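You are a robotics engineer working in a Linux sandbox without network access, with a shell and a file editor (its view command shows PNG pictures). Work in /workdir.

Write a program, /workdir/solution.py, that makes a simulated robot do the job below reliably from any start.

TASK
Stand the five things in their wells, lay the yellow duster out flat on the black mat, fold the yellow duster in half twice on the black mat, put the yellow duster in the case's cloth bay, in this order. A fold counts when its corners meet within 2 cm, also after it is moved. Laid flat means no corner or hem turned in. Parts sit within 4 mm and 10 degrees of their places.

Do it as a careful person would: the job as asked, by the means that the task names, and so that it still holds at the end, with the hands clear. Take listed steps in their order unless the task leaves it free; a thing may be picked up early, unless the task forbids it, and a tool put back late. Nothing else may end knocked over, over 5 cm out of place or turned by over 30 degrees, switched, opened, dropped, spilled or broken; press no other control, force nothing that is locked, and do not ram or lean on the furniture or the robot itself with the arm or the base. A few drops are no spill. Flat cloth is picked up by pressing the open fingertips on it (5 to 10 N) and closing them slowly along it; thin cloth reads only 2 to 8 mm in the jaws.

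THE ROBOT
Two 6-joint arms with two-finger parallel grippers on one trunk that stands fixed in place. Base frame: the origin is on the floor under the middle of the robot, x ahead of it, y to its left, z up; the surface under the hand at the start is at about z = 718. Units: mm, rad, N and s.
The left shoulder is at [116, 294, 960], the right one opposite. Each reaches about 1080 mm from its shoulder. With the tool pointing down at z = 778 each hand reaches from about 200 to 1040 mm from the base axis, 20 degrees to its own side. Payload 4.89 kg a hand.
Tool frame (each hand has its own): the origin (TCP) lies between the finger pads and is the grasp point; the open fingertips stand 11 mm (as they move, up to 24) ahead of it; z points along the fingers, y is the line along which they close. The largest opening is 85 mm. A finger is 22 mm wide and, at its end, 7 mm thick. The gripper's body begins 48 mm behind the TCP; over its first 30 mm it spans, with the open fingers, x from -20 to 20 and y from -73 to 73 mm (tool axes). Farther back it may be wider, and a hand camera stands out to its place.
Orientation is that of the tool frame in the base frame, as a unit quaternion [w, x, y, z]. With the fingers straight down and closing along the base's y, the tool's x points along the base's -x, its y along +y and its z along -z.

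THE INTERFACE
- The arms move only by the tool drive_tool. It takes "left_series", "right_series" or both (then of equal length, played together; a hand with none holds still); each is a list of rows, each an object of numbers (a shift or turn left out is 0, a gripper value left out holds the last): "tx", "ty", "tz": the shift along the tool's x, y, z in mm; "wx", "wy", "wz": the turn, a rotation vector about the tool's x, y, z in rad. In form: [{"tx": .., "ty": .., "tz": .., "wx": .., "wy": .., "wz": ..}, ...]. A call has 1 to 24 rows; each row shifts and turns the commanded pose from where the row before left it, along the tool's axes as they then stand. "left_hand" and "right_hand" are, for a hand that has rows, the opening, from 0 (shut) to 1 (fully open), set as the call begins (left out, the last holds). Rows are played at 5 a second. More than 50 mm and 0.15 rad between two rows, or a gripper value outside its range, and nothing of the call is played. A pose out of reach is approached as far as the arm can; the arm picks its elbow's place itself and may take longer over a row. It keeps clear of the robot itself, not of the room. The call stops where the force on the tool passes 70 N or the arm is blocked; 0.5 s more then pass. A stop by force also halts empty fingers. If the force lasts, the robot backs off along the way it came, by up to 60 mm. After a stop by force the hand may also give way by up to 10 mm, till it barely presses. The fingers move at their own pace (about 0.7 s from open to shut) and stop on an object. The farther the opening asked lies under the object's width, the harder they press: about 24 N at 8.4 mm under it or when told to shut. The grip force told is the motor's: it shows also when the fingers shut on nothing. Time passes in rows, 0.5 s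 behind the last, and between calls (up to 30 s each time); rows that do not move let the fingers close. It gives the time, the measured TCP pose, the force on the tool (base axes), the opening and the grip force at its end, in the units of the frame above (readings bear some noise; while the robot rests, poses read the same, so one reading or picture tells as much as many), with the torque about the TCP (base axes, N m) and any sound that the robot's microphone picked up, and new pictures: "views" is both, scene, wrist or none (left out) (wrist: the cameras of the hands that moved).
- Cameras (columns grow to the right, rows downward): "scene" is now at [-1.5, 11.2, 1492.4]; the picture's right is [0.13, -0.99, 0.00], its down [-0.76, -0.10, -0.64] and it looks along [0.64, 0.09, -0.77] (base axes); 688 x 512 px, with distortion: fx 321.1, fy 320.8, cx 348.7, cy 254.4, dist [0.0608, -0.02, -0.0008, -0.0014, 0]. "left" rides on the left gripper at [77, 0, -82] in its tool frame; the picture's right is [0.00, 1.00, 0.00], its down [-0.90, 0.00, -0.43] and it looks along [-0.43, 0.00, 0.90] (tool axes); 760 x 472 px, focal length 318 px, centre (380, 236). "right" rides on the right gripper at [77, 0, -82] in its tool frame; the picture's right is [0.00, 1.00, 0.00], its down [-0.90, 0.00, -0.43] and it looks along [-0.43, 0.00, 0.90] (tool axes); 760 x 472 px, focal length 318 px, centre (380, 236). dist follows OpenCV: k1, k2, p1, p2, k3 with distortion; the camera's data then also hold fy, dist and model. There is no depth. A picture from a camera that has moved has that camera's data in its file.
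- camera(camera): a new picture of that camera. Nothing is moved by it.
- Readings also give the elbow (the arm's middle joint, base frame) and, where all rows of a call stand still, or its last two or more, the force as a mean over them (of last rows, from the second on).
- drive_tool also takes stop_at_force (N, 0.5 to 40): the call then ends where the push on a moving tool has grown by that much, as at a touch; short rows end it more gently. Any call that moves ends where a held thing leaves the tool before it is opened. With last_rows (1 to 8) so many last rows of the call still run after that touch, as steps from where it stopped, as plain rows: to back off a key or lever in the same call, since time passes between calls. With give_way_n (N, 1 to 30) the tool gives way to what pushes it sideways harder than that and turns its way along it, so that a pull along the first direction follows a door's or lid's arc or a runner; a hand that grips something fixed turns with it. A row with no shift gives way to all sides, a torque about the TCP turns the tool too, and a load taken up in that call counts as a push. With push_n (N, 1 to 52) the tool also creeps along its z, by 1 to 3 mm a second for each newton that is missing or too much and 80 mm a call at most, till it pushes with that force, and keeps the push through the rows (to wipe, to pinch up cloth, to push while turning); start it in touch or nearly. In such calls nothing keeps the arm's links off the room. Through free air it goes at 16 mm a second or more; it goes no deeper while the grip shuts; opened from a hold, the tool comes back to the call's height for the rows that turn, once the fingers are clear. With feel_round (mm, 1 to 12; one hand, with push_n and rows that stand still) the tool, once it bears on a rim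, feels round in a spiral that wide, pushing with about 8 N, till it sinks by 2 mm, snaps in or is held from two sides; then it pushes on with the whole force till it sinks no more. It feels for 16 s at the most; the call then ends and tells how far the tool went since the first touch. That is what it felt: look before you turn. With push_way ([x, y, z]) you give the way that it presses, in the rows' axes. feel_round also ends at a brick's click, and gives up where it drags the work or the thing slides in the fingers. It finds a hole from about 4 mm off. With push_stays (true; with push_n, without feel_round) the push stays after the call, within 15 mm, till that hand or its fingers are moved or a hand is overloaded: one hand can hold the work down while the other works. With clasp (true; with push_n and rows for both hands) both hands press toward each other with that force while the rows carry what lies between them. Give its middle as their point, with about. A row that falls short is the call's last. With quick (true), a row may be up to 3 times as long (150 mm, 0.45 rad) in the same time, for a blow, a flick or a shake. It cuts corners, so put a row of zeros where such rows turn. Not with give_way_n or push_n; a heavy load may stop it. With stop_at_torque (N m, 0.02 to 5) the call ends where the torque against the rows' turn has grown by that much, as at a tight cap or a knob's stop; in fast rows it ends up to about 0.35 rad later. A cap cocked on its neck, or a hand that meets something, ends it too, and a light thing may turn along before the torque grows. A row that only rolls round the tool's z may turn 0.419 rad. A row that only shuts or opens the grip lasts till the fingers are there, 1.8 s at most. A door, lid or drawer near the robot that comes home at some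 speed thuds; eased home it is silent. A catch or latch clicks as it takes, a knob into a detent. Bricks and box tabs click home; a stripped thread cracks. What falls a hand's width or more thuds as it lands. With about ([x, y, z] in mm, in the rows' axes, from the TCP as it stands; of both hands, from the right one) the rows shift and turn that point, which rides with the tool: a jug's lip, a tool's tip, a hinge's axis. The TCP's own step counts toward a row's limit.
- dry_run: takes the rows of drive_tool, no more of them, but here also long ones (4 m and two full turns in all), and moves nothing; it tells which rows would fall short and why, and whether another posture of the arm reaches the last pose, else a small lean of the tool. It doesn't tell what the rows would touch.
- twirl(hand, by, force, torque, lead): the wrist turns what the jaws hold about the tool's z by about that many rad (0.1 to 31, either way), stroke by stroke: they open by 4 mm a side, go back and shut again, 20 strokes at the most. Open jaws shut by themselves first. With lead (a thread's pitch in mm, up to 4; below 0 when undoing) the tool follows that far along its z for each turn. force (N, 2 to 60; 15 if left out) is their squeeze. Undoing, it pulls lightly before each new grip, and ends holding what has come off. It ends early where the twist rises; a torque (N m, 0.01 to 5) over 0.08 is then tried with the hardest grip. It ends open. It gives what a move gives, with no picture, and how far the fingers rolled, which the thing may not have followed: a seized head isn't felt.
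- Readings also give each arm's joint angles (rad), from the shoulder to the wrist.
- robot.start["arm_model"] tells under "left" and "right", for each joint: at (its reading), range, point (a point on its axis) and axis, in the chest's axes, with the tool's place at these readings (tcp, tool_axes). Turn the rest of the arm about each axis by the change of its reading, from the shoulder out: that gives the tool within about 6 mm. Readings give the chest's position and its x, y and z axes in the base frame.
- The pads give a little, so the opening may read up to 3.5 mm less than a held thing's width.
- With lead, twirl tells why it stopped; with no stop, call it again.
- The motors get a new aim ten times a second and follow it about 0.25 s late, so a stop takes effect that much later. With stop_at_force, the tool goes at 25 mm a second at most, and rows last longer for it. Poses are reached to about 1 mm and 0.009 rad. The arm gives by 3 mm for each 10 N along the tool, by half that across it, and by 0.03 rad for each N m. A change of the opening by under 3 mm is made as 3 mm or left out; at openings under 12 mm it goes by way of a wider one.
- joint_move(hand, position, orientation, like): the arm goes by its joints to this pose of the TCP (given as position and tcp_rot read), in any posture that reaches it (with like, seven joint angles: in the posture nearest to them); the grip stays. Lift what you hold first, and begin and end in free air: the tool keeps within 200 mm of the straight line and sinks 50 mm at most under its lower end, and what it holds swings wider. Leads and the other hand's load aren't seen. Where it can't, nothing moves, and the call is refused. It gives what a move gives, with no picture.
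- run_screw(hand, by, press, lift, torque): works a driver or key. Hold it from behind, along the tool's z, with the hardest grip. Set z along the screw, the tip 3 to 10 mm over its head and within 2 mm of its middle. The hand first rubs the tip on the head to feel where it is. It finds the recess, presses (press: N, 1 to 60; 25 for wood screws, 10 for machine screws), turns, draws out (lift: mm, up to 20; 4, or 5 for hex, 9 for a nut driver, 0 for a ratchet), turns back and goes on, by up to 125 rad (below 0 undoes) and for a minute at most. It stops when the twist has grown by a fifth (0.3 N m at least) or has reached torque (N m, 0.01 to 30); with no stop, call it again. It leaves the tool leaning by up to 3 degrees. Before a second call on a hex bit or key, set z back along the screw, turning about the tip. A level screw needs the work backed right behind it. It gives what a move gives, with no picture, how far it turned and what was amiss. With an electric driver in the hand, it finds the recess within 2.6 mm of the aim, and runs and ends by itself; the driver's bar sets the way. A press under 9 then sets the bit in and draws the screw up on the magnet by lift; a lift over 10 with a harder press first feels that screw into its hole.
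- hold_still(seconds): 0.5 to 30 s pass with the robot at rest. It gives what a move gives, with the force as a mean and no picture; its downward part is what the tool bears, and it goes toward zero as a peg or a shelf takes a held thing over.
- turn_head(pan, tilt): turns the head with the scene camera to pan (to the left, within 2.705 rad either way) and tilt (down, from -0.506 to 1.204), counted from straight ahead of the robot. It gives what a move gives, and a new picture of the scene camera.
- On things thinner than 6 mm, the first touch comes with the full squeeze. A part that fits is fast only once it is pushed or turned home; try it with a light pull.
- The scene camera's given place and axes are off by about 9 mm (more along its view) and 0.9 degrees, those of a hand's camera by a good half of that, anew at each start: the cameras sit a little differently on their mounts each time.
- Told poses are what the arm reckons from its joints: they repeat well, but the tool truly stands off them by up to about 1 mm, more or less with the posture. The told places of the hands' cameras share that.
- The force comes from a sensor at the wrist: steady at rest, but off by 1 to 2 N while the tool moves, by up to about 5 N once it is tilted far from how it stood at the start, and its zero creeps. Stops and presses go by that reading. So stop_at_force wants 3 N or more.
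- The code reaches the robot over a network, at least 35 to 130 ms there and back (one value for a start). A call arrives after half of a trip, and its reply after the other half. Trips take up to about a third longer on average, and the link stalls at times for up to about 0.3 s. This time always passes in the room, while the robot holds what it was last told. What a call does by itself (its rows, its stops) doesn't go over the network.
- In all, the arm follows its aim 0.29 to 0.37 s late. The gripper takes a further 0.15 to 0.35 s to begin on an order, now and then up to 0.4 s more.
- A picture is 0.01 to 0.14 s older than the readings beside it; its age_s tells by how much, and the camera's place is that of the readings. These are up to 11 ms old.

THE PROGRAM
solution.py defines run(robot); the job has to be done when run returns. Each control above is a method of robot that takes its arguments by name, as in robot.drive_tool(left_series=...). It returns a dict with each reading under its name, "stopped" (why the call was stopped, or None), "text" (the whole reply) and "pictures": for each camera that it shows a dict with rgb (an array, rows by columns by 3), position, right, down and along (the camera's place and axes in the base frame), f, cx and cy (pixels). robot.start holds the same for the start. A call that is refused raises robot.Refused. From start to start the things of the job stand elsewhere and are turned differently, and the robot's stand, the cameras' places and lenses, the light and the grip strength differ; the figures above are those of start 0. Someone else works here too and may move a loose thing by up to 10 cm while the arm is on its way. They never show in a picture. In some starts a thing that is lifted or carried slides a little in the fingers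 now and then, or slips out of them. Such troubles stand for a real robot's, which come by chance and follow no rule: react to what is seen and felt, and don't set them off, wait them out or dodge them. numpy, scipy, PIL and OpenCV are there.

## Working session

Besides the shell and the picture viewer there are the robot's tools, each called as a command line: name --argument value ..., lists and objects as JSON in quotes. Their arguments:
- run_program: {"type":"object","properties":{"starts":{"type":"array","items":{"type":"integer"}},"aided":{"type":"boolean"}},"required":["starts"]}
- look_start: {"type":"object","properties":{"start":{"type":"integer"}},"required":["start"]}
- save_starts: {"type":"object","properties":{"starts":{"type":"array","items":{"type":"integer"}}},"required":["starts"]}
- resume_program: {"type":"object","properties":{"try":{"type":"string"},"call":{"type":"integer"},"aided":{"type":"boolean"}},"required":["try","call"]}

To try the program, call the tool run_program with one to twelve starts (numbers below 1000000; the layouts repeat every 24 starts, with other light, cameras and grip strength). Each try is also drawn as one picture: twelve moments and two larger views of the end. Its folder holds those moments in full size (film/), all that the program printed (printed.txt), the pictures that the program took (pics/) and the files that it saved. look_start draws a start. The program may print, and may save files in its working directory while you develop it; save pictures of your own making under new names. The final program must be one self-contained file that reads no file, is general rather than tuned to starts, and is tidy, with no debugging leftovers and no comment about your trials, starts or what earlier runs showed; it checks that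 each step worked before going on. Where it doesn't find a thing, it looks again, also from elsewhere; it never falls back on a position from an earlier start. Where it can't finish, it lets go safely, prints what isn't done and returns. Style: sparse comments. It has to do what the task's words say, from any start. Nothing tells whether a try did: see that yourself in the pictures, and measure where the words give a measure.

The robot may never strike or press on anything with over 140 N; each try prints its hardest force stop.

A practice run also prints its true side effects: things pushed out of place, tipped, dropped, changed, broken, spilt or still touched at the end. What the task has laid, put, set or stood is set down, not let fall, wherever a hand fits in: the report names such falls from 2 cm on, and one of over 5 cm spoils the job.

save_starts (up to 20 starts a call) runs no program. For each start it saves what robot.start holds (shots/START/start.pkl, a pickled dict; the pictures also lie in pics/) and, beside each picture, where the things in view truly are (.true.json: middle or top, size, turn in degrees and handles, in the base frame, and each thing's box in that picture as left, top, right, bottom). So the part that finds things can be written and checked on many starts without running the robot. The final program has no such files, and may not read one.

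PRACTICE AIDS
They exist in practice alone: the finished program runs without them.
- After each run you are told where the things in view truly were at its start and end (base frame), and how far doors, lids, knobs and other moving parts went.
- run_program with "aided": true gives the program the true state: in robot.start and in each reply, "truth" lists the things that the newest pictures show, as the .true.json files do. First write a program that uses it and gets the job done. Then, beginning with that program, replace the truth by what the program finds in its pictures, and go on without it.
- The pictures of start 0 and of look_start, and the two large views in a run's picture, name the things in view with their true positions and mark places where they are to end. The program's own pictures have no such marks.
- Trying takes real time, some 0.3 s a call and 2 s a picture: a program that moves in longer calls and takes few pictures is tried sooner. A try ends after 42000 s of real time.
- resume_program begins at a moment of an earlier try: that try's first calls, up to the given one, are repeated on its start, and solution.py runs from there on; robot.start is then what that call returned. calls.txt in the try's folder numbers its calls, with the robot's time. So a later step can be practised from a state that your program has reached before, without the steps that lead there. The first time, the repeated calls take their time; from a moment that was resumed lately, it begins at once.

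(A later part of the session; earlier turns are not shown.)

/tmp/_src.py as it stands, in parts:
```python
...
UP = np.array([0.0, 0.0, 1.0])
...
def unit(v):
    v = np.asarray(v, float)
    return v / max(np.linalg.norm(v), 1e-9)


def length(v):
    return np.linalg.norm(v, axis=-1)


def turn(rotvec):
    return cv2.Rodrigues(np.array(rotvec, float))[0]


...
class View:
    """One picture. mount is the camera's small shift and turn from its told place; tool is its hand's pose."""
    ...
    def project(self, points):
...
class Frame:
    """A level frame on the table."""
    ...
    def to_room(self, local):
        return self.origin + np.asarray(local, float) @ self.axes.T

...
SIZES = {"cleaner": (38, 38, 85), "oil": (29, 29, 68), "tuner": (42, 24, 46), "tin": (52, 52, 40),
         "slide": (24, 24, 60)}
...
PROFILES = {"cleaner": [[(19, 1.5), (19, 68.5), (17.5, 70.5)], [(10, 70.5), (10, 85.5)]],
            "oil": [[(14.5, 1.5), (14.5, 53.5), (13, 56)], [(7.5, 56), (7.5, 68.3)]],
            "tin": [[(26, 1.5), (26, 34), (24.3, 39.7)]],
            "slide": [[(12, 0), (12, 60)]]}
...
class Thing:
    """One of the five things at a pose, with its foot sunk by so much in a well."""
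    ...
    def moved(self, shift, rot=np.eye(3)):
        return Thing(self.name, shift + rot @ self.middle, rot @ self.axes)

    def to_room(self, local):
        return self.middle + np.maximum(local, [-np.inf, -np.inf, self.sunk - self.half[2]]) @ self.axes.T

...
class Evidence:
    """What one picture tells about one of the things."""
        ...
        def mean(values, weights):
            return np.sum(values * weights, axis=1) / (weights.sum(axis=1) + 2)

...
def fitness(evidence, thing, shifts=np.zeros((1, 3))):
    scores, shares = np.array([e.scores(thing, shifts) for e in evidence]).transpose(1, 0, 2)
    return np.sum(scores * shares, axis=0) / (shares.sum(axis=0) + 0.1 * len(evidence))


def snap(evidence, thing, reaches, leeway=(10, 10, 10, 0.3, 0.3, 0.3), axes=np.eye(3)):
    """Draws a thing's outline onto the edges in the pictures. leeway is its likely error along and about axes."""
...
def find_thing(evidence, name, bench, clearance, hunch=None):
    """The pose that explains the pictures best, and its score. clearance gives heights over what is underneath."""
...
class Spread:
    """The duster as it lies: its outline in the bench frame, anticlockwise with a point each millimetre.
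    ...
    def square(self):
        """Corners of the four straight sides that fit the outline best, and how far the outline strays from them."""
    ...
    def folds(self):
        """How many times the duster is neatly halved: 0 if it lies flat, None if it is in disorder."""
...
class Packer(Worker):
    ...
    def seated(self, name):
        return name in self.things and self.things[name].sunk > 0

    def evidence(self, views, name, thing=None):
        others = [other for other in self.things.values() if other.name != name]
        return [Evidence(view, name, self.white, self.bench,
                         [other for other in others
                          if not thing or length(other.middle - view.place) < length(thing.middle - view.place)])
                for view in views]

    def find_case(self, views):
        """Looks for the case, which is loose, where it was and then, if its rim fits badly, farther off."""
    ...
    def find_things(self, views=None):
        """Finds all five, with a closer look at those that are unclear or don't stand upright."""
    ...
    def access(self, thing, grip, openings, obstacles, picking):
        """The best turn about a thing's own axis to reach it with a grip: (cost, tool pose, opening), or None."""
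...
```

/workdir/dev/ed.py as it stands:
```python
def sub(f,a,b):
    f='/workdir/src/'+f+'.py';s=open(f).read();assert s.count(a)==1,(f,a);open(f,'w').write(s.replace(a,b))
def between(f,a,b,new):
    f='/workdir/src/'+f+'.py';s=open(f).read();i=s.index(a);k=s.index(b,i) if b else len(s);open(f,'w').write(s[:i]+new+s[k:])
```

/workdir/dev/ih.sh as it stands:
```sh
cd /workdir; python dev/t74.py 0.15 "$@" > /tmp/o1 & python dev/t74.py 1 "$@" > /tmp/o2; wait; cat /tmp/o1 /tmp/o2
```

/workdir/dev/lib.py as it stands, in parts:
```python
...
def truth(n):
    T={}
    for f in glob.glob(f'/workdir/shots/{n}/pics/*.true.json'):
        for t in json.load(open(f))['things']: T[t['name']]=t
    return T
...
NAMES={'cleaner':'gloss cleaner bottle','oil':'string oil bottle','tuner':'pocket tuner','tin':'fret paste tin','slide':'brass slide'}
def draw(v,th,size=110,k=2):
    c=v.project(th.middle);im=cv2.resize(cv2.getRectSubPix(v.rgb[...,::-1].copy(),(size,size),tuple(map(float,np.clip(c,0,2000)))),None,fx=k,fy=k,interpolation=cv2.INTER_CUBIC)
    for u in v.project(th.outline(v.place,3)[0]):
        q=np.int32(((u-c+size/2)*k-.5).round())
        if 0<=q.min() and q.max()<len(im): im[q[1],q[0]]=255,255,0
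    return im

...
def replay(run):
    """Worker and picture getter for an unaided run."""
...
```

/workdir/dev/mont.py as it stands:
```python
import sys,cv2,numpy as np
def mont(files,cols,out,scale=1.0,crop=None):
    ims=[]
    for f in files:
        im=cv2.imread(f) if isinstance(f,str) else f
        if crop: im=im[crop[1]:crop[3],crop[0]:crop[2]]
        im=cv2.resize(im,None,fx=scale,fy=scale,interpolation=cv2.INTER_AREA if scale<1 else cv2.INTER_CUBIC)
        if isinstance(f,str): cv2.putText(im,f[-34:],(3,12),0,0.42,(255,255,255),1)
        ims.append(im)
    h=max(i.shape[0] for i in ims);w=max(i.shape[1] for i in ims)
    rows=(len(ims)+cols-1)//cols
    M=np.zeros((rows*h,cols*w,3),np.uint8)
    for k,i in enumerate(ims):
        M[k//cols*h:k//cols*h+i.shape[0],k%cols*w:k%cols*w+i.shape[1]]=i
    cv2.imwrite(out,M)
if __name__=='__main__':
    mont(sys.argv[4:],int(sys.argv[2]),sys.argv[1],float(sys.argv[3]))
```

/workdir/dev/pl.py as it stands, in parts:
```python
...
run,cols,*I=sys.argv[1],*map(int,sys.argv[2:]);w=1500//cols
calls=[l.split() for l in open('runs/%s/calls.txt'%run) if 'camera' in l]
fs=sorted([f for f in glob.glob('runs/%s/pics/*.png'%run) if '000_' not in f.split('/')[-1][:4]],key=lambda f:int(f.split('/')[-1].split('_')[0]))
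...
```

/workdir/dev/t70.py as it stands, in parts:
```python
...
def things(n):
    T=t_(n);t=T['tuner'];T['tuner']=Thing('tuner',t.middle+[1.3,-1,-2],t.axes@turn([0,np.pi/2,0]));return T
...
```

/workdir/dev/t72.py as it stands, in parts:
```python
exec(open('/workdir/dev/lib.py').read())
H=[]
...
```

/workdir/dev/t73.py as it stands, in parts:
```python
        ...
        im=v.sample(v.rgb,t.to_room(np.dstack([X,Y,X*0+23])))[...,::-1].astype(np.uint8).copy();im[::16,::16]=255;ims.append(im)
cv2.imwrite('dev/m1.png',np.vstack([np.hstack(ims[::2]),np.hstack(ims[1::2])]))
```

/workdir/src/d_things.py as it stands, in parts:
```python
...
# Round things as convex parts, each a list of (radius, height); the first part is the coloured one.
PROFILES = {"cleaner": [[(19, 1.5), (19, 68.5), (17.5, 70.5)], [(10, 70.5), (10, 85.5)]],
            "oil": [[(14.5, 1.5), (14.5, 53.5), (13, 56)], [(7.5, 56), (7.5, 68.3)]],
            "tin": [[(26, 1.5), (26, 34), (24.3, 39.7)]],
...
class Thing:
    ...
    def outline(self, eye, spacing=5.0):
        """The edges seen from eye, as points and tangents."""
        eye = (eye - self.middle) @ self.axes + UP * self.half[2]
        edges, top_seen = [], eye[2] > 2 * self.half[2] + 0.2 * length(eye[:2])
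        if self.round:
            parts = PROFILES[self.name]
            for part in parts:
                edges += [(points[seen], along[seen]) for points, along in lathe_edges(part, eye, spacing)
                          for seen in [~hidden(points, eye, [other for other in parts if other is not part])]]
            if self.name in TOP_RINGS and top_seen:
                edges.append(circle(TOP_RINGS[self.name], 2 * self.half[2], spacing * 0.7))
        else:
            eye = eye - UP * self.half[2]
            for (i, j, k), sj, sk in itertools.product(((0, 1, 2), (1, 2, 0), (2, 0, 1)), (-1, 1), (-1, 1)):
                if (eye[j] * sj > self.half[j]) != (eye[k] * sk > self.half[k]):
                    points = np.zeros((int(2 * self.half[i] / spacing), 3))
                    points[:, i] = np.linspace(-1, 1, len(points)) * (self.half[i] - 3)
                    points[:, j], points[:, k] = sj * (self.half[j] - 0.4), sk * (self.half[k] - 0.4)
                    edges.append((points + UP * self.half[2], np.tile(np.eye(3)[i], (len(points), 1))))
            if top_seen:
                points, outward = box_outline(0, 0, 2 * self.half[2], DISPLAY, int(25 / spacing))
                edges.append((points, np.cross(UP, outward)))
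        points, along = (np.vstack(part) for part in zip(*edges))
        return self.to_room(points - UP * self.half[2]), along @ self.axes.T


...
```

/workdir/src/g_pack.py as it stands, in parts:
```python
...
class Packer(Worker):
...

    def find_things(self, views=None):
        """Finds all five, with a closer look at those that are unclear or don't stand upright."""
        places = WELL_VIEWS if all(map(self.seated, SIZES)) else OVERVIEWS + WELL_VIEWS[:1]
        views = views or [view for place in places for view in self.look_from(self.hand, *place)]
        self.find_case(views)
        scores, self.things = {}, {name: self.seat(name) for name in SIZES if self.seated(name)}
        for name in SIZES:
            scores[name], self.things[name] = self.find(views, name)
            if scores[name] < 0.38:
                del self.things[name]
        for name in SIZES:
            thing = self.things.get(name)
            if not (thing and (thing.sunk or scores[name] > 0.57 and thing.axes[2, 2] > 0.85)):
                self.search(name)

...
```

```bash
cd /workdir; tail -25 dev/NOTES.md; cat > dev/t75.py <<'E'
exec(open('/workdir/dev/lib.py').read())
w,pic=replay('104_start5035')
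for i in (35,42,168,235):
    s=Spread([pic(k) for k in (i,i+1,i+2)],w.bench,w.white);c,st=s.square();print(i,st,length(c-np.roll(c,1,0)),np.sum(s.relief>1.3),s.share,s.folds())
ims=[]
for i in (42,43,44,235,236,237,244,245,246):
    v=pic(i)
    if i<240:
        c=v.project(w.bench.to_room(s.middle));im=cv2.resize(cv2.getRectSubPix(v.rgb[...,::-1].copy(),(200,200),tuple(map(float,c))),None,fx=2,fy=2,interpolation=cv2.INTER_CUBIC)
    else: im=v.rgb[20:420,180:580,::-1]
    ims.append(im)
cv2.imwrite('dev/m1.png',np.vstack([np.hstack(ims[i:i+3]) for i in (0,3,6)]))
E
python dev/t75.py
```

```text
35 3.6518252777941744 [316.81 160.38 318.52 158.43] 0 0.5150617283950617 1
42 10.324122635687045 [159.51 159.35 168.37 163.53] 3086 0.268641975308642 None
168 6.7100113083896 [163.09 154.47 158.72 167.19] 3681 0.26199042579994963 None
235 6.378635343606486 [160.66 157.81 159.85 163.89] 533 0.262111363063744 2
```

View /workdir/dev/m1.png

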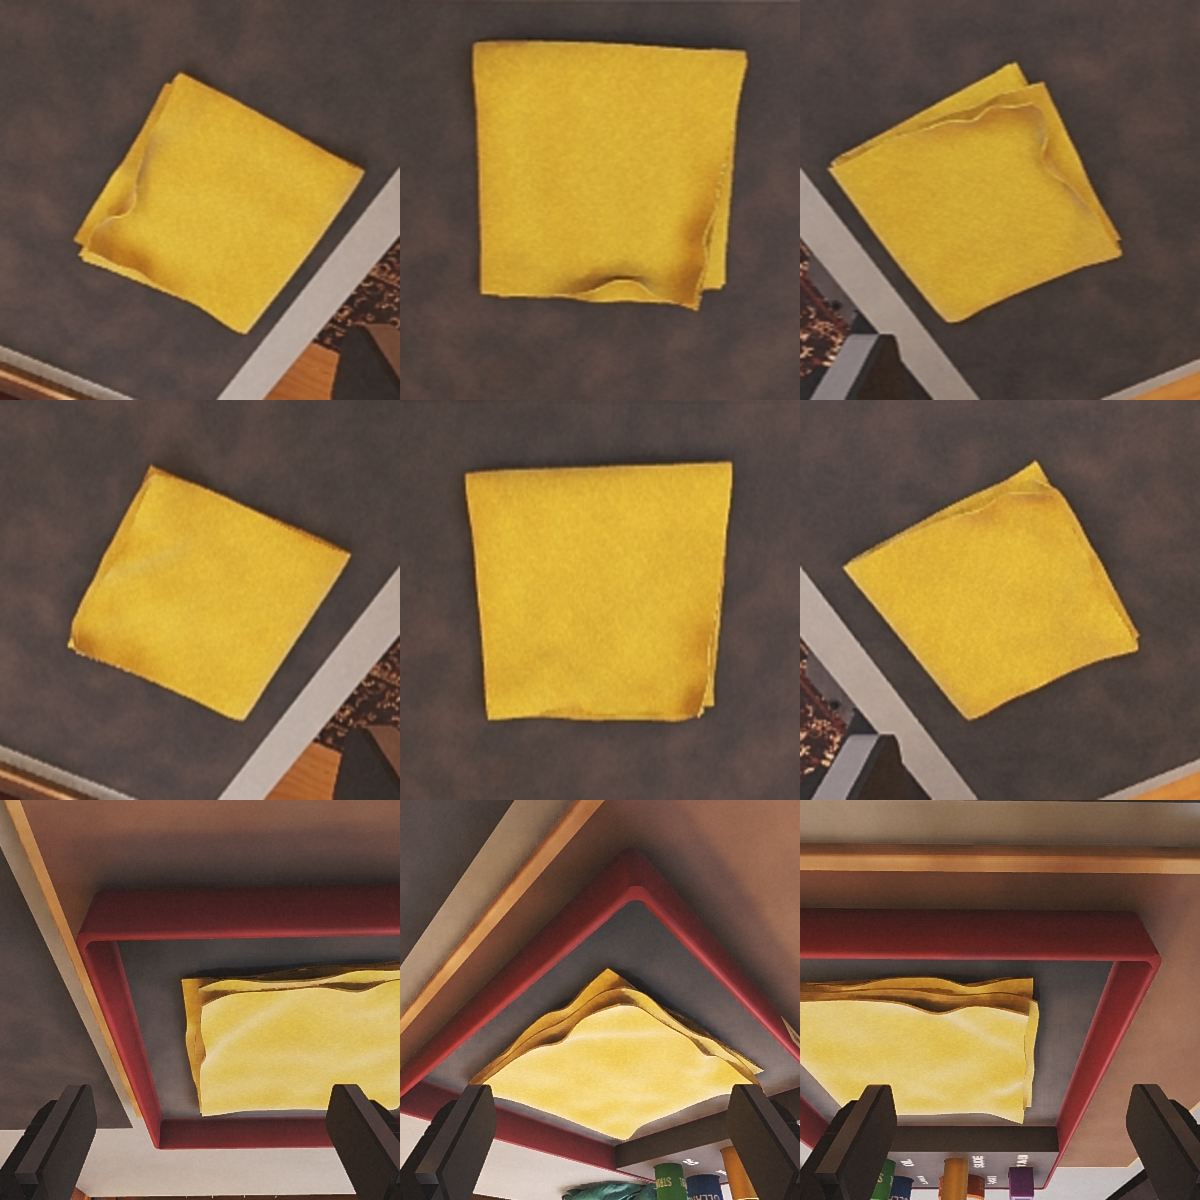

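```bash
cd /workdir && python - <<'E'
exec(open('dev/ed.py').read())
print(open('dev/ed.py').read())
sub('d_things','sj * (self.half[j] - 0.4), sk * (self.half[k] - 0.4)','sj * (self.half[j] - 0.8), sk * (self.half[k] - 0.8)')
sub('d_things','[(19, 1.5), (19, 68.5), (17.5, 70.5)]','[(18.7, 1.5), (18.7, 68.5), (17.3, 70.5)]')
E
bash dev/ih.sh tuner cleaner
```

```text
def sub(f,a,b):
    f='/workdir/src/'+f+'.py';s=open(f).read();assert s.count(a)==1,(f,a);open(f,'w').write(s.replace(a,b))
def between(f,a,b,new):
    f='/workdir/src/'+f+'.py';s=open(f).read();i=s.index(a);k=s.index(b,i) if b else len(s);open(f,'w').write(s[:i]+new+s[k:])

0.15 tuner 102 bias [-0.56  0.32  0.54] p50,90,100 (xy,z,tilt) [0.7 0.7 0.7] [1.5 2.1 1.8] [3.1 3.2 4.4] 0.3s
0.15 cleaner 30 bias [-0.87  0.67  1.36] p50,90,100 (xy,z,tilt) [1.3 0.9 0.7] [2.5 1.9 1.4] [4.2 2.8 3.1] 0.4s
1.0 tuner 102 bias [-0.34  0.43  0.38] p50,90,100 (xy,z,tilt) [0.7 0.8 1. ] [1.7 1.6 2.4] [ 4.8  7.  10.6] 0.3s
1.0 cleaner 30 bias [-1.07  0.8   1.75] p50,90,100 (xy,z,tilt) [1.5 1.1 0.9] [3.  3.2 2.3] [4.4 3.5 4.9] 0.4s
```

```bash
cd /workdir && cat > dev/t76.py <<'E'
exec(open('/workdir/dev/lib.py').read())
name=sys.argv[1];H=[h for h in pickle.load(open('/workdir/dev/held_%s.pkl'%name,'rb')) if h[5]['tilt']<1.2];ims=[]
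for run,n,a,white,b,t in H[::max(1,len(H)//6)][:6]:
    v=View(*a);h=Thing(name,t['centre'],turn(UP*np.radians(t['yaw'])));ims.append(draw(v,h.moved(0*UP),230,2))
cv2.imwrite('dev/m1.png',np.vstack([np.hstack(ims[i:i+3]) for i in (0,3)]))
E
python dev/t76.py cleaner
```

```text
(no output)
```

View /workdir/dev/m1.png

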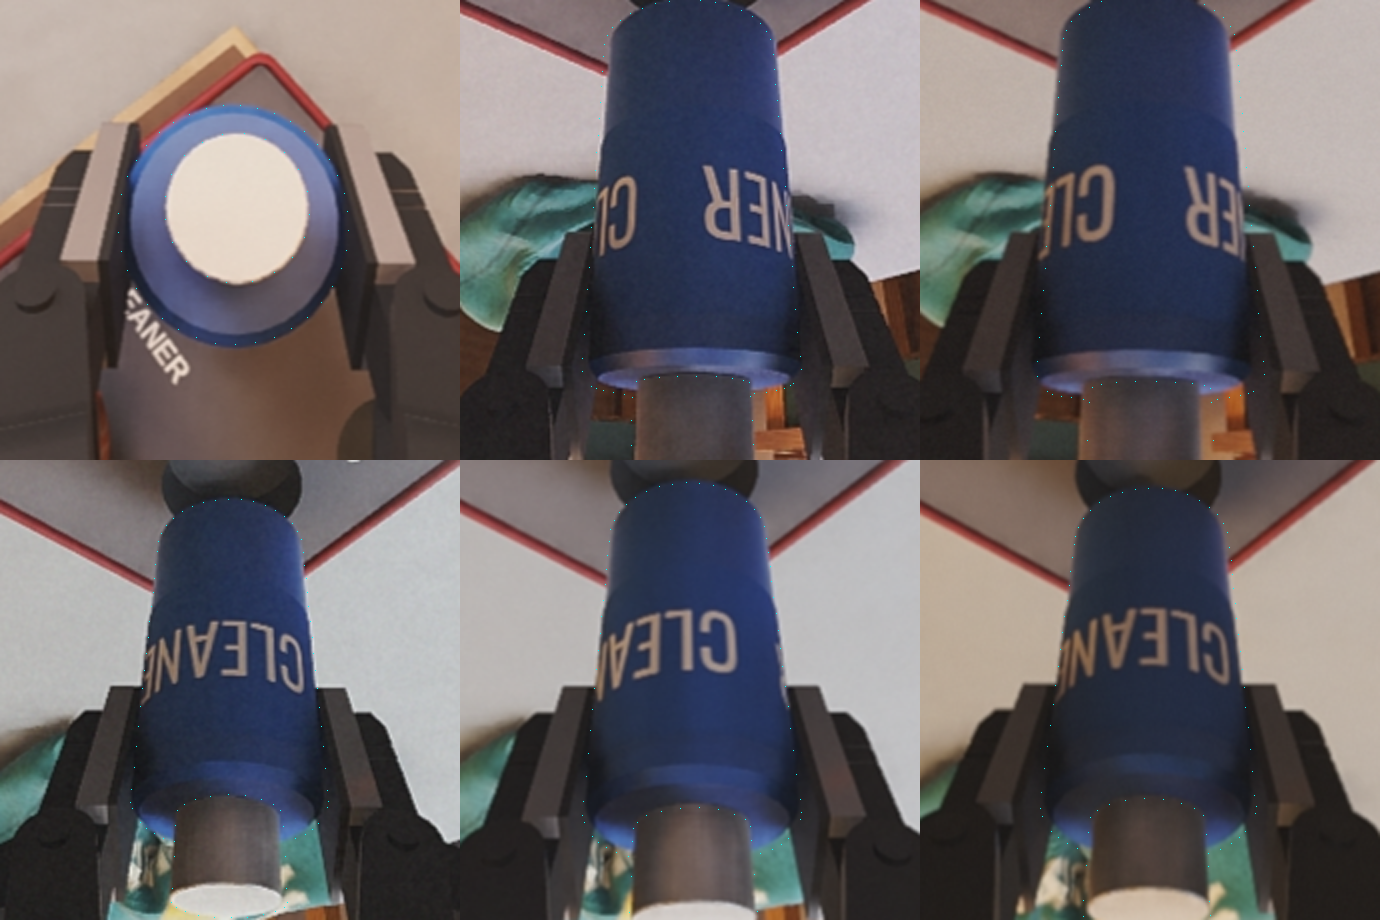

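```bash
cd /workdir && cat > dev/t77.py <<'E'
exec(open('/workdir/dev/lib.py').read())
name=sys.argv[1];H=[h for h in pickle.load(open('/workdir/dev/held_%s.pkl'%name,'rb')) if h[5]['tilt']<2];D=[]
for run,n,a,white,b,t in H:
    v=View(*a);D.append((Evidence(v,name,white,Frame(*b)),Thing(name,t['centre'],turn(UP*np.radians(t['yaw'])))))
print(len(D))
def setp(x): PROFILES[name]=[[(x[0],x[1]),(x[0],x[2]),(x[3],x[4])],[(x[5],x[4]),(x[5],x[6])]]
def sc(x):
    setp(x);return np.mean([fitness([e],snap([e],t,(1,.7),(.2,.2,.2,.01,.01,.01)))[0] for e,t in D])
P=PROFILES[name];x=np.array([*P[0][0],P[0][1][1],*P[0][2],*P[1][1]],float);best=sc(x);print(x,best)
for it in range(3):
  for i in range(7):
    for d in (-.6,-.25,.25,.6):
        y=x.copy();y[i]+=d;s=sc(y)
        if s>best+.0005: x,best=y,s
  print(x,best)
E
python dev/t77.py cleaner
```

```text
59
[18.7  1.5 68.5 17.3 70.5 10.  85.5] 0.548145635880581
[18.35  0.9  68.75 16.45 70.25  9.65 85.5 ] 0.5942745360918203
[18.35  0.9  68.75 16.45 70.25  9.65 85.5 ] 0.5942745360918203
[18.35  0.9  68.75 16.45 70.25  9.65 85.5 ] 0.5942745360918203
```

```bash
cd /workdir && python - <<'E'
exec(open('dev/ed.py').read())
sub('d_things','[[(18.7, 1.5), (18.7, 68.5), (17.3, 70.5)], [(10, 70.5), (10, 85.5)]]','[[(18.4, 1), (18.4, 68.7), (16.5, 70.3)], [(9.7, 70.3), (9.7, 85.5)]]')
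E
bash dev/ih.sh cleaner; python dev/t77.py oil
```

```text
0.15 cleaner 30 bias [-0.16  0.18  0.31] p50,90,100 (xy,z,tilt) [0.7 0.7 0.4] [1.2 1.2 0.9] [2.2 2.  1.7] 0.4s
1.0 cleaner 30 bias [-0.2   0.15  0.5 ] p50,90,100 (xy,z,tilt) [0.9 0.8 0.3] [1.5 1.3 1.5] [4.1 1.8 5. ] 0.4s
69
[14.5  1.5 53.5 13.  56.   7.5 68.3] 0.6048803184465307
[14.5   1.25 53.5  12.15 55.4   7.75 67.95] 0.637579867202413
[14.5   1.25 52.9  12.15 55.15  7.75 67.95] 0.6437686300265254
[14.5   1.25 52.3  12.15 55.15  7.75 67.7 ] 0.6463105506583681
```

```bash
cd /workdir && bash dev/ih.sh oil; python - <<'E'
exec(open('dev/ed.py').read())
sub('d_things','[[(14.5, 1.5), (14.5, 53.5), (13, 56)], [(7.5, 56), (7.5, 68.3)]]','[[(14.5, 1.3), (14.5, 53), (12.3, 55.3)], [(7.7, 55.3), (7.7, 68)]]')
E
bash dev/ih.sh oil tin slide
```

```text
0.15 oil 39 bias [-0.42  0.39 -0.15] p50,90,100 (xy,z,tilt) [0.9 0.9 0.6] [2.3 2.2 2.2] [3.6 4.2 3.1] 0.4s
1.0 oil 39 bias [-1.13  0.54  0.46] p50,90,100 (xy,z,tilt) [0.9 1.3 0.7] [2.5 2.9 2. ] [3.8 3.8 3.1] 0.4s
0.15 oil 39 bias [-0.31 -0.09  0.25] p50,90,100 (xy,z,tilt) [0.6 0.6 0.6] [2.1 1.6 1.2] [3.9 2.6 5.4] 0.4s
0.15 tin 37 bias [ 0.45  0.16 -0.61] p50,90,100 (xy,z,tilt) [0.7 0.6 0.5] [1.3 1.6 1.3] [1.9 2.1 5.4] 0.4s
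0.15 slide 48 bias [ 0.09  0.29 -0.12] p50,90,100 (xy,z,tilt) [0.7 0.5 0.4] [1.3 1.1 0.7] [1.6 2.1 1.5] 0.3s
1.0 oil 39 bias [-0.56  0.19  0.42] p50,90,100 (xy,z,tilt) [0.8 0.7 0.5] [2.5 2.1 3. ] [6.3 5.7 5.9] 0.4s
1.0 tin 37 bias [ 0.36  0.28 -0.61] p50,90,100 (xy,z,tilt) [0.6 0.6 0.7] [1.5 1.7 1.3] [1.7 1.9 5.4] 0.4s
1.0 slide 48 bias [0.12 0.28 0.08] p50,90,100 (xy,z,tilt) [0.7 0.6 0.4] [1.7 1.5 0.9] [3.3 4.2 9. ] 0.3s
```

```bash
cd /workdir && cat > dev/t78.py <<'E'
exec(open('/workdir/dev/lib.py').read())
runs=[d.split('/')[-1] for d in sorted(glob.glob('/workdir/runs/09[26]_*')+glob.glob('/workdir/runs/104_*')) if os.path.exists(d+'/calls.txt')]
for run in runs[int(sys.argv[1])::2]:
    try: w,pic=replay(run)
    except Exception as e: print(run,e);continue
    T=w.bench.to_room([-170,0,60]);I=[]
    for i in range(8,min(w.n,60)):
        v=pic(i);d=(T-v.told_place)@v.tool[1]
        if length(np.cross(unit(d),unit([-.36,0,.93])))<.02 and length(d)>250: I.append(i)
    I=[i for i in I if i+1 in I]
    if not I: print(run,'none');continue
    V=[pic(I[-1]),pic(I[-1]+1)];w.things={k:w.seat(k) for k in SIZES};w.find_case(V);w.things={k:w.seat(k) for k in SIZES};out=[]
    for k in SIZES:
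        seat=w.seat(k);E=w.evidence(V,k,seat);t=snap(E,seat,(3,2,1),(0.8, 0.8, 0.1, 0.003, 0.003, 0.003))
        F=[snap(E,Thing(k,seat.middle+UP*r,seat.axes,seat.sunk-r),(4,3,2,1),(3,3,3,.1,.1,.1)) for r in (0,6,12,18)];S=[fitness(E,f)[0] for f in F];f=F[np.argmax(S)]
        out.append('%s %.2f %+.2f z%4.1f t%2.0f'%(k[:3],fitness(E,t)[0],max(S)-fitness(E,t)[0],(f.middle-seat.middle)[2],np.degrees(np.arccos(f.axes[2,2]))))
    print(run[-4:],' | '.join(out),flush=True)
E
python dev/t78.py 0 > /tmp/o1 & python dev/t78.py 1 > /tmp/o2; wait; sort /tmp/o1 /tmp/o2
```

```text
5000 cle 0.69 +0.00 z-1.3 t 1 | oil 0.71 +0.02 z-1.3 t 0 | tun 0.82 +0.01 z-0.7 t 2 | tin 0.56 -0.00 z-0.2 t 5 | sli 0.60 +0.01 z-1.3 t 2
5001 cle 0.67 -0.00 z-0.1 t 3 | oil 0.66 +0.00 z 1.3 t 2 | tun 0.85 -0.00 z 2.6 t 3 | tin 0.57 +0.00 z 0.4 t 4 | sli 0.55 +0.01 z 1.1 t 0
5002 cle 0.67 -0.01 z-0.4 t 1 | oil 0.70 -0.00 z 0.7 t 1 | tun 0.81 -0.02 z 0.0 t 5 | tin 0.47 +0.02 z 2.2 t 5 | sli 0.63 +0.02 z 0.6 t 2
5003 cle 0.69 +0.01 z-0.9 t 1 | oil 0.76 +0.01 z-0.6 t 1 | tun 0.80 +0.01 z-0.3 t 4 | tin 0.55 +0.01 z 1.0 t 3 | sli 0.65 -0.01 z-0.3 t 1
5004 cle 0.67 +0.01 z-1.8 t 2 | oil 0.68 -0.01 z 0.9 t 3 | tun 0.84 -0.02 z-0.4 t 1 | tin 0.49 +0.02 z 0.2 t 4 | sli 0.61 -0.00 z-0.9 t 1
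5005 cle 0.68 +0.01 z-0.1 t 1 | oil 0.70 -0.01 z 0.7 t 1 | tun 0.84 -0.03 z-0.9 t 4 | tin 0.55 +0.00 z 0.6 t 1 | sli 0.59 -0.00 z 1.0 t 2
5006 cle 0.67 -0.00 z-0.7 t 1 | oil 0.67 +0.00 z 1.9 t 3 | tun 0.83 +0.01 z 0.9 t 1 | tin 0.57 +0.01 z 0.0 t 2 | sli 0.56 +0.02 z 1.3 t 1
5007 cle 0.67 +0.02 z-0.5 t 3 | oil 0.73 +0.00 z-1.2 t 0 | tun 0.79 +0.00 z 1.5 t 2 | tin 0.50 -0.00 z 0.8 t 3 | sli 0.62 -0.01 z-0.8 t 2
5008 cle 0.68 +0.02 z-0.8 t 1 | oil 0.68 +0.01 z 0.1 t 1 | tun 0.83 +0.04 z-0.4 t 0 | tin 0.59 -0.00 z-0.9 t 2 | sli 0.43 +0.18 z 0.2 t 1
5009 cle 0.71 -0.01 z-1.3 t 1 | oil 0.71 +0.00 z-0.6 t 1 | tun 0.84 +0.01 z-0.2 t 2 | tin 0.58 +0.00 z-1.1 t 1 | sli 0.59 +0.00 z-0.8 t 2
5010 cle 0.69 +0.00 z 0.1 t 1 | oil 0.73 -0.00 z 0.4 t 1 | tun 0.84 -0.03 z 1.3 t 4 | tin 0.53 +0.01 z 1.0 t 1 | sli 0.63 +0.00 z 0.8 t 0
5011 cle 0.65 +0.01 z-1.4 t 3 | oil 0.75 +0.01 z-1.2 t 0 | tun 0.81 -0.00 z 0.1 t 3 | tin 0.52 +0.01 z 0.9 t 4 | sli 0.66 -0.00 z-1.0 t 0
5012 cle 0.68 -0.02 z-0.6 t 0 | oil 0.67 -0.00 z 0.1 t 1 | tun 0.86 -0.01 z-0.3 t 4 | tin 0.56 +0.00 z-0.3 t 2 | sli 0.35 +0.22 z 1.7 t 1
5014 cle 0.69 +0.01 z-0.5 t 1 | oil 0.71 -0.00 z 1.3 t 2 | tun 0.85 -0.02 z 1.7 t 3 | tin 0.56 +0.00 z 2.1 t 5 | sli 0.57 +0.01 z 0.5 t 2
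5015 cle 0.71 -0.00 z-0.7 t 1 | oil 0.76 +0.01 z-0.8 t 1 | tun 0.80 +0.00 z 0.2 t 4 | tin 0.56 +0.00 z 0.0 t 2 | sli 0.67 -0.00 z-0.4 t 1
5016 cle 0.66 +0.01 z-0.1 t 1 | oil 0.71 +0.01 z 3.1 t 4 | tun 0.82 -0.01 z 0.2 t 3 | tin 0.49 +0.01 z 0.4 t 1 | sli 0.59 +0.01 z 0.7 t 2
5017 cle 0.66 -0.00 z-0.8 t 1 | oil 0.74 +0.01 z-0.1 t 1 | tun 0.81 +0.01 z-0.7 t 3 | tin 0.52 -0.00 z-0.5 t 2 | sli 0.63 +0.00 z-0.1 t 1
5018 cle 0.69 +0.02 z-0.2 t 3 | oil 0.74 -0.01 z-0.9 t 1 | tun 0.83 -0.02 z-0.2 t 5 | tin 0.57 +0.00 z-1.2 t 1 | sli 0.58 +0.02 z-1.0 t 2
5019 cle 0.67 +0.03 z-1.2 t 3 | oil 0.76 +0.01 z-1.1 t 1 | tun 0.84 +0.00 z-1.0 t 1 | tin 0.57 -0.00 z-1.9 t 1 | sli 0.62 +0.01 z-1.0 t 2
5020 cle 0.67 +0.00 z-0.2 t 3 | oil 0.71 +0.01 z 0.9 t 4 | tun 0.84 -0.01 z-0.7 t 3 | tin 0.52 +0.01 z-1.2 t 4 | sli 0.65 +0.00 z-0.8 t 1
5021 cle 0.67 +0.02 z-1.0 t 2 | oil 0.68 +0.00 z 1.0 t 3 | tun 0.85 -0.01 z-0.2 t 0 | tin 0.51 +0.01 z 2.5 t 5 | sli 0.42 +0.18 z 0.3 t 0
5022 cle 0.71 +0.01 z-0.8 t 1 | oil 0.72 +0.02 z 1.0 t 4 | tun 0.84 -0.01 z 0.2 t 3 | tin 0.52 +0.01 z 0.1 t 1 | sli 0.63 +0.01 z-0.2 t 2
5023 cle 0.67 +0.01 z 0.0 t 0 | oil 0.74 -0.01 z 3.0 t 4 | tun 0.82 -0.03 z 2.0 t 3 | tin 0.55 +0.00 z 0.3 t 1 | sli 0.61 +0.00 z 1.1 t 2
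5024 cle 0.70 +0.01 z-0.5 t 0 | oil 0.70 -0.00 z 0.1 t 2 | tun 0.86 -0.00 z 1.0 t 2 | tin 0.58 -0.00 z 1.2 t 5 | sli 0.61 -0.00 z 0.2 t 2
5025 cle 0.67 +0.01 z-0.3 t 3 | oil 0.68 -0.00 z-0.8 t 0 | tun 0.83 +0.00 z-0.4 t 3 | tin 0.53 +0.01 z 0.6 t 5 | sli 0.61 +0.01 z-0.9 t 1
5026 cle 0.70 -0.01 z-0.4 t 1 | oil 0.71 +0.02 z 0.7 t 1 | tun 0.85 -0.01 z 0.5 t 4 | tin 0.57 -0.00 z 0.5 t 1 | sli 0.57 +0.00 z 0.4 t 2
5027 cle 0.67 -0.01 z-1.6 t 1 | oil 0.73 +0.01 z-1.1 t 2 | tun 0.44 +0.14 z13.1 t 4 | tin 0.52 -0.00 z-1.5 t 0 | sli 0.61 +0.01 z-0.7 t 2
5028 cle 0.68 +0.01 z-0.9 t 2 | oil 0.64 -0.00 z 2.4 t 2 | tun 0.86 -0.00 z 0.8 t 1 | tin 0.55 +0.00 z 1.1 t 3 | sli 0.58 +0.00 z 0.4 t 2
5029 cle 0.69 -0.01 z-0.5 t 0 | oil 0.68 +0.01 z 0.1 t 1 | tun 0.84 -0.01 z 1.8 t 4 | tin 0.53 -0.00 z-0.4 t 1 | sli 0.60 +0.00 z 0.1 t 2
5030 cle 0.66 +0.01 z-1.0 t 1 | oil 0.67 -0.00 z-0.3 t 1 | tun 0.83 +0.01 z 0.1 t 1 | tin 0.53 -0.00 z-0.0 t 6 | sli 0.59 +0.00 z-0.2 t 1
5031 cle 0.68 +0.01 z-0.9 t 2 | oil 0.69 +0.01 z-1.5 t 0 | tun 0.80 +0.02 z-2.1 t 1 | tin 0.55 -0.00 z-2.3 t 1 | sli 0.57 +0.00 z 0.5 t 0
5032 cle 0.70 -0.01 z-0.5 t 1 | oil 0.72 -0.00 z-0.1 t 0 | tun 0.86 -0.02 z 0.9 t 1 | tin 0.56 +0.01 z 0.3 t 1 | sli 0.65 -0.00 z-0.1 t 2
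5033 cle 0.69 +0.01 z-1.1 t 1 | oil 0.70 +0.01 z 2.2 t 3 | tun 0.84 -0.02 z-1.0 t 3 | tin 0.51 +0.00 z-0.4 t 1 | sli 0.63 -0.00 z-0.5 t 2
5034 cle 0.67 +0.00 z-0.1 t 0 | oil 0.69 -0.01 z 0.5 t 1 | tun 0.74 +0.02 z 2.6 t 2 | tin 0.48 -0.00 z 2.5 t 5 | sli 0.62 -0.00 z 0.9 t 1
5035 cle 0.67 +0.02 z 0.5 t 3 | oil 0.75 +0.00 z 0.1 t 0 | tun 0.83 -0.00 z 0.2 t 2 | tin 0.57 -0.00 z-0.1 t 1 | sli 0.65 -0.00 z 0.1 t 1
```

```bash
cd /workdir && python - <<'E'
exec(open('dev/ed.py').read())
between('g_pack','        seat = self.seat(name)\n        evidence = self.evidence(views, name, seat)\n        score','    def access(','''        def home(thing):
            offset = thing.middle - seat.middle
            return length(offset) < 8 and offset[2] < 4.5 and abs(thing.axes[2, 2]) > 0.985

        seat = self.seat(name)
        evidence = self.evidence(views, name, seat)
        fits = [snap(evidence, Thing(name, seat.middle + UP * rise, seat.axes, seat.sunk - rise), (4, 3, 2, 1),
                     (3, 3, 3, 0.1, 0.1, 0.1)) for rise in (0, 6, 12, 18)]
        score, thing = max(((fitness(evidence, fit)[0], fit) for fit in fits), key=lambda pair: pair[0])
        if score < 0.47 or not home(thing):
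            free = find_thing(self.evidence(views, name), name, self.bench, self.clearance, hunch)
            score, thing = free if free[0] > score + 0.05 * home(thing) else (score, thing)
        return score, seat if home(thing) else Thing(name, thing.middle, thing.axes)

''')
E
cat > dev/t79.py <<'E'
exec(open('/workdir/dev/lib.py').read())
runs=[d.split('/')[-1] for d in sorted(glob.glob('/workdir/runs/09[26]_*')+glob.glob('/workdir/runs/104_*')) if os.path.exists(d+'/calls.txt')]
for run in runs[int(sys.argv[1])::2]:
    w,pic=replay(run);T=truth(int(run[-4:]));w.search=lambda n:out.append('SEARCH '+n);out=[]
    w.find_things([pic(i) for i in range(5)])
    for k,t in w.things.items():
        e=t.middle-T[NAMES[k]]['centre'];out.append('%s %.1f %.1f%s'%(k[:3],length(e[:2]),e[2],' SUNK'*(t.sunk>0)))
    T=w.bench.to_room([-170,0,60]);I=[]
    for i in range(8,min(w.n,60)):
        v=pic(i);d=(T-v.told_place)@v.tool[1]
        if length(np.cross(unit(d),unit([-.36,0,.93])))<.02 and length(d)>250: I.append(i)
    I=[i for i in I if i+1 in I]
    w.things={k:w.seat(k) for k in SIZES};w.find_things([pic(I[-1]),pic(I[-1]+1)])
    print(run[-4:],' | '.join(out),[(k,w.things[k].middle-w.seat(k).middle,w.things[k].axes[:,2]) for k in SIZES if not w.seated(k)],flush=True)
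E
python dev/t79.py 0 > /tmp/o1 & python dev/t79.py 1 > /tmp/o2; wait; sort /tmp/o1 /tmp/o2
```

```text
5000 cle 1.1 -0.7 | oil 0.6 -0.4 | tun 1.3 -0.4 | tin 0.8 0.0 | sli 1.1 -0.6 []
5001 SEARCH tin | cle 0.5 -1.0 | oil 0.6 -0.3 | tun 0.3 -0.2 | tin 0.8 -1.5 | sli 0.5 -0.9 []
5002 SEARCH slide | cle 2.0 -0.0 | oil 1.9 1.2 | tun 2.4 -0.2 | tin 2.3 -0.0 | sli 2.1 0.4 []
5003 SEARCH oil | cle 0.8 -0.6 | oil 0.9 -1.6 | tun 0.4 -0.3 | tin 0.6 -1.1 | sli 0.8 0.6 []
5004 cle 1.0 -1.2 | oil 1.3 -0.2 | tun 0.9 -0.8 | tin 0.3 -0.4 | sli 0.5 -0.6 []
5005 SEARCH slide | cle 0.7 -0.3 | oil 1.2 -0.8 | tun 0.8 1.9 | tin 1.1 -1.1 | sli 1.4 -0.3 []
5006 SEARCH cleaner | SEARCH tin | cle 1.6 -1.3 | oil 0.5 -0.3 | tun 0.7 0.2 | tin 0.8 0.5 | sli 1.0 -0.2 []
5007 SEARCH tin | cle 1.9 -0.1 | oil 0.9 -0.6 | tun 1.1 -0.6 | tin 1.4 -0.7 | sli 1.6 0.8 []
5008 cle 1.1 -0.5 | oil 0.7 0.4 | tun 0.5 0.5 | tin 1.1 -0.5 | sli 0.2 0.2 []
5009 SEARCH tin | cle 0.7 -1.1 | oil 0.5 -0.4 | tun 1.4 -1.2 | tin 0.1 -2.2 | sli 0.3 -0.3 []
5010 cle 0.7 -0.7 | oil 0.3 -0.7 | tun 0.6 -0.5 | tin 0.6 0.0 | sli 0.7 -1.0 []
5011 cle 0.6 -0.4 | oil 0.7 0.5 | tun 1.0 0.2 | tin 0.8 -0.4 | sli 0.9 0.3 []
5012 cle 0.9 -0.1 | oil 1.5 1.5 | tun 1.2 -1.0 | tin 0.7 -1.0 | sli 1.2 1.7 []
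5014 SEARCH oil | cle 0.8 -1.4 | oil 0.7 -2.6 | tun 0.6 -2.8 | tin 0.7 -3.0 | sli 0.4 -2.3 []
5015 cle 1.7 -0.3 | oil 0.9 0.0 | tun 0.9 -1.1 | tin 1.3 0.5 | sli 1.2 0.9 []
5016 SEARCH tin | cle 0.7 0.3 | oil 0.7 -0.0 | tun 0.7 -0.5 | tin 0.9 -1.1 | sli 0.5 0.2 []
5017 SEARCH tin | cle 0.7 0.3 | oil 1.3 1.0 | tun 0.9 -0.4 | tin 0.4 -1.3 | sli 0.5 0.9 []
5018 cle 0.4 -0.3 | oil 0.8 -0.2 | tun 0.8 0.1 | tin 0.8 0.1 | sli 0.5 -0.2 []
5019 cle 0.9 0.6 | oil 0.6 0.0 | tun 0.5 -0.5 | tin 0.3 -0.4 | sli 0.6 0.0 []
5020 cle 1.0 -1.6 | oil 0.9 -0.5 | tun 0.6 -1.0 | tin 0.2 -2.4 | sli 1.0 -0.7 []
5021 cle 0.3 -0.3 | oil 0.1 0.4 | tun 0.8 0.5 | tin 0.1 -1.6 | sli 0.4 -0.6 []
5022 cle 0.1 -2.0 | oil 1.3 -0.8 | tun 1.3 -0.6 | tin 1.3 -0.3 | sli 0.8 -1.1 []
5023 cle 0.1 -0.4 | oil 0.3 -0.6 | tun 0.6 -1.4 | tin 0.6 -0.4 | sli 0.3 -0.4 []
5024 cle 0.5 0.8 | oil 0.2 -0.3 | tun 0.8 1.3 | tin 0.2 1.3 | sli 0.2 0.7 []
5025 SEARCH tin | cle 0.7 -1.3 | oil 1.5 0.6 | tun 0.9 0.2 | tin 1.3 -0.1 | sli 1.0 -0.2 []
5026 SEARCH slide | cle 0.7 -0.8 | oil 0.7 -0.1 | tun 0.3 -0.5 | tin 0.4 -1.0 | sli 0.7 -1.1 []
5027 SEARCH oil | cle 0.5 0.1 | oil 1.0 -1.0 | tun 0.5 0.6 | tin 0.4 0.5 | sli 0.9 0.4 [('tuner', array([ 4.61,  4.48, 17.94]), array([0.12, 0.03, 0.99]))]
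5028 cle 1.1 0.1 | oil 0.6 1.0 | tun 0.3 0.8 | tin 0.2 0.8 | sli 1.1 0.7 []
5029 cle 0.8 -0.1 | oil 0.9 -0.1 | tun 0.9 1.8 | tin 0.6 -0.0 | sli 1.4 0.6 []
5030 SEARCH cleaner | SEARCH tin | cle 1.6 -0.7 | oil 0.4 -0.6 | tun 0.7 0.3 | tin 0.8 0.0 | sli 0.8 -0.3 []
5031 SEARCH tin | cle 1.4 -1.4 | oil 0.8 -1.2 | tun 0.6 -1.5 | tin 1.6 -1.8 | sli 1.6 0.3 []
5032 cle 0.3 -0.6 | oil 0.1 0.3 | tun 1.0 -0.1 | tin 0.3 -1.1 | sli 0.8 0.4 []
5033 SEARCH tin | cle 0.8 -0.4 | oil 0.2 -0.1 | tun 0.8 -1.2 | tin 1.0 -1.4 | sli 0.3 -0.3 []
5034 SEARCH tin | cle 0.2 -1.1 | oil 0.9 0.5 | tun 0.6 1.0 | tin 0.9 1.1 | sli 1.0 0.6 []
5035 cle 0.9 -0.7 | oil 1.1 -0.3 | tun 0.6 -0.5 | tin 1.1 -1.0 | sli 0.9 -0.5 []
```

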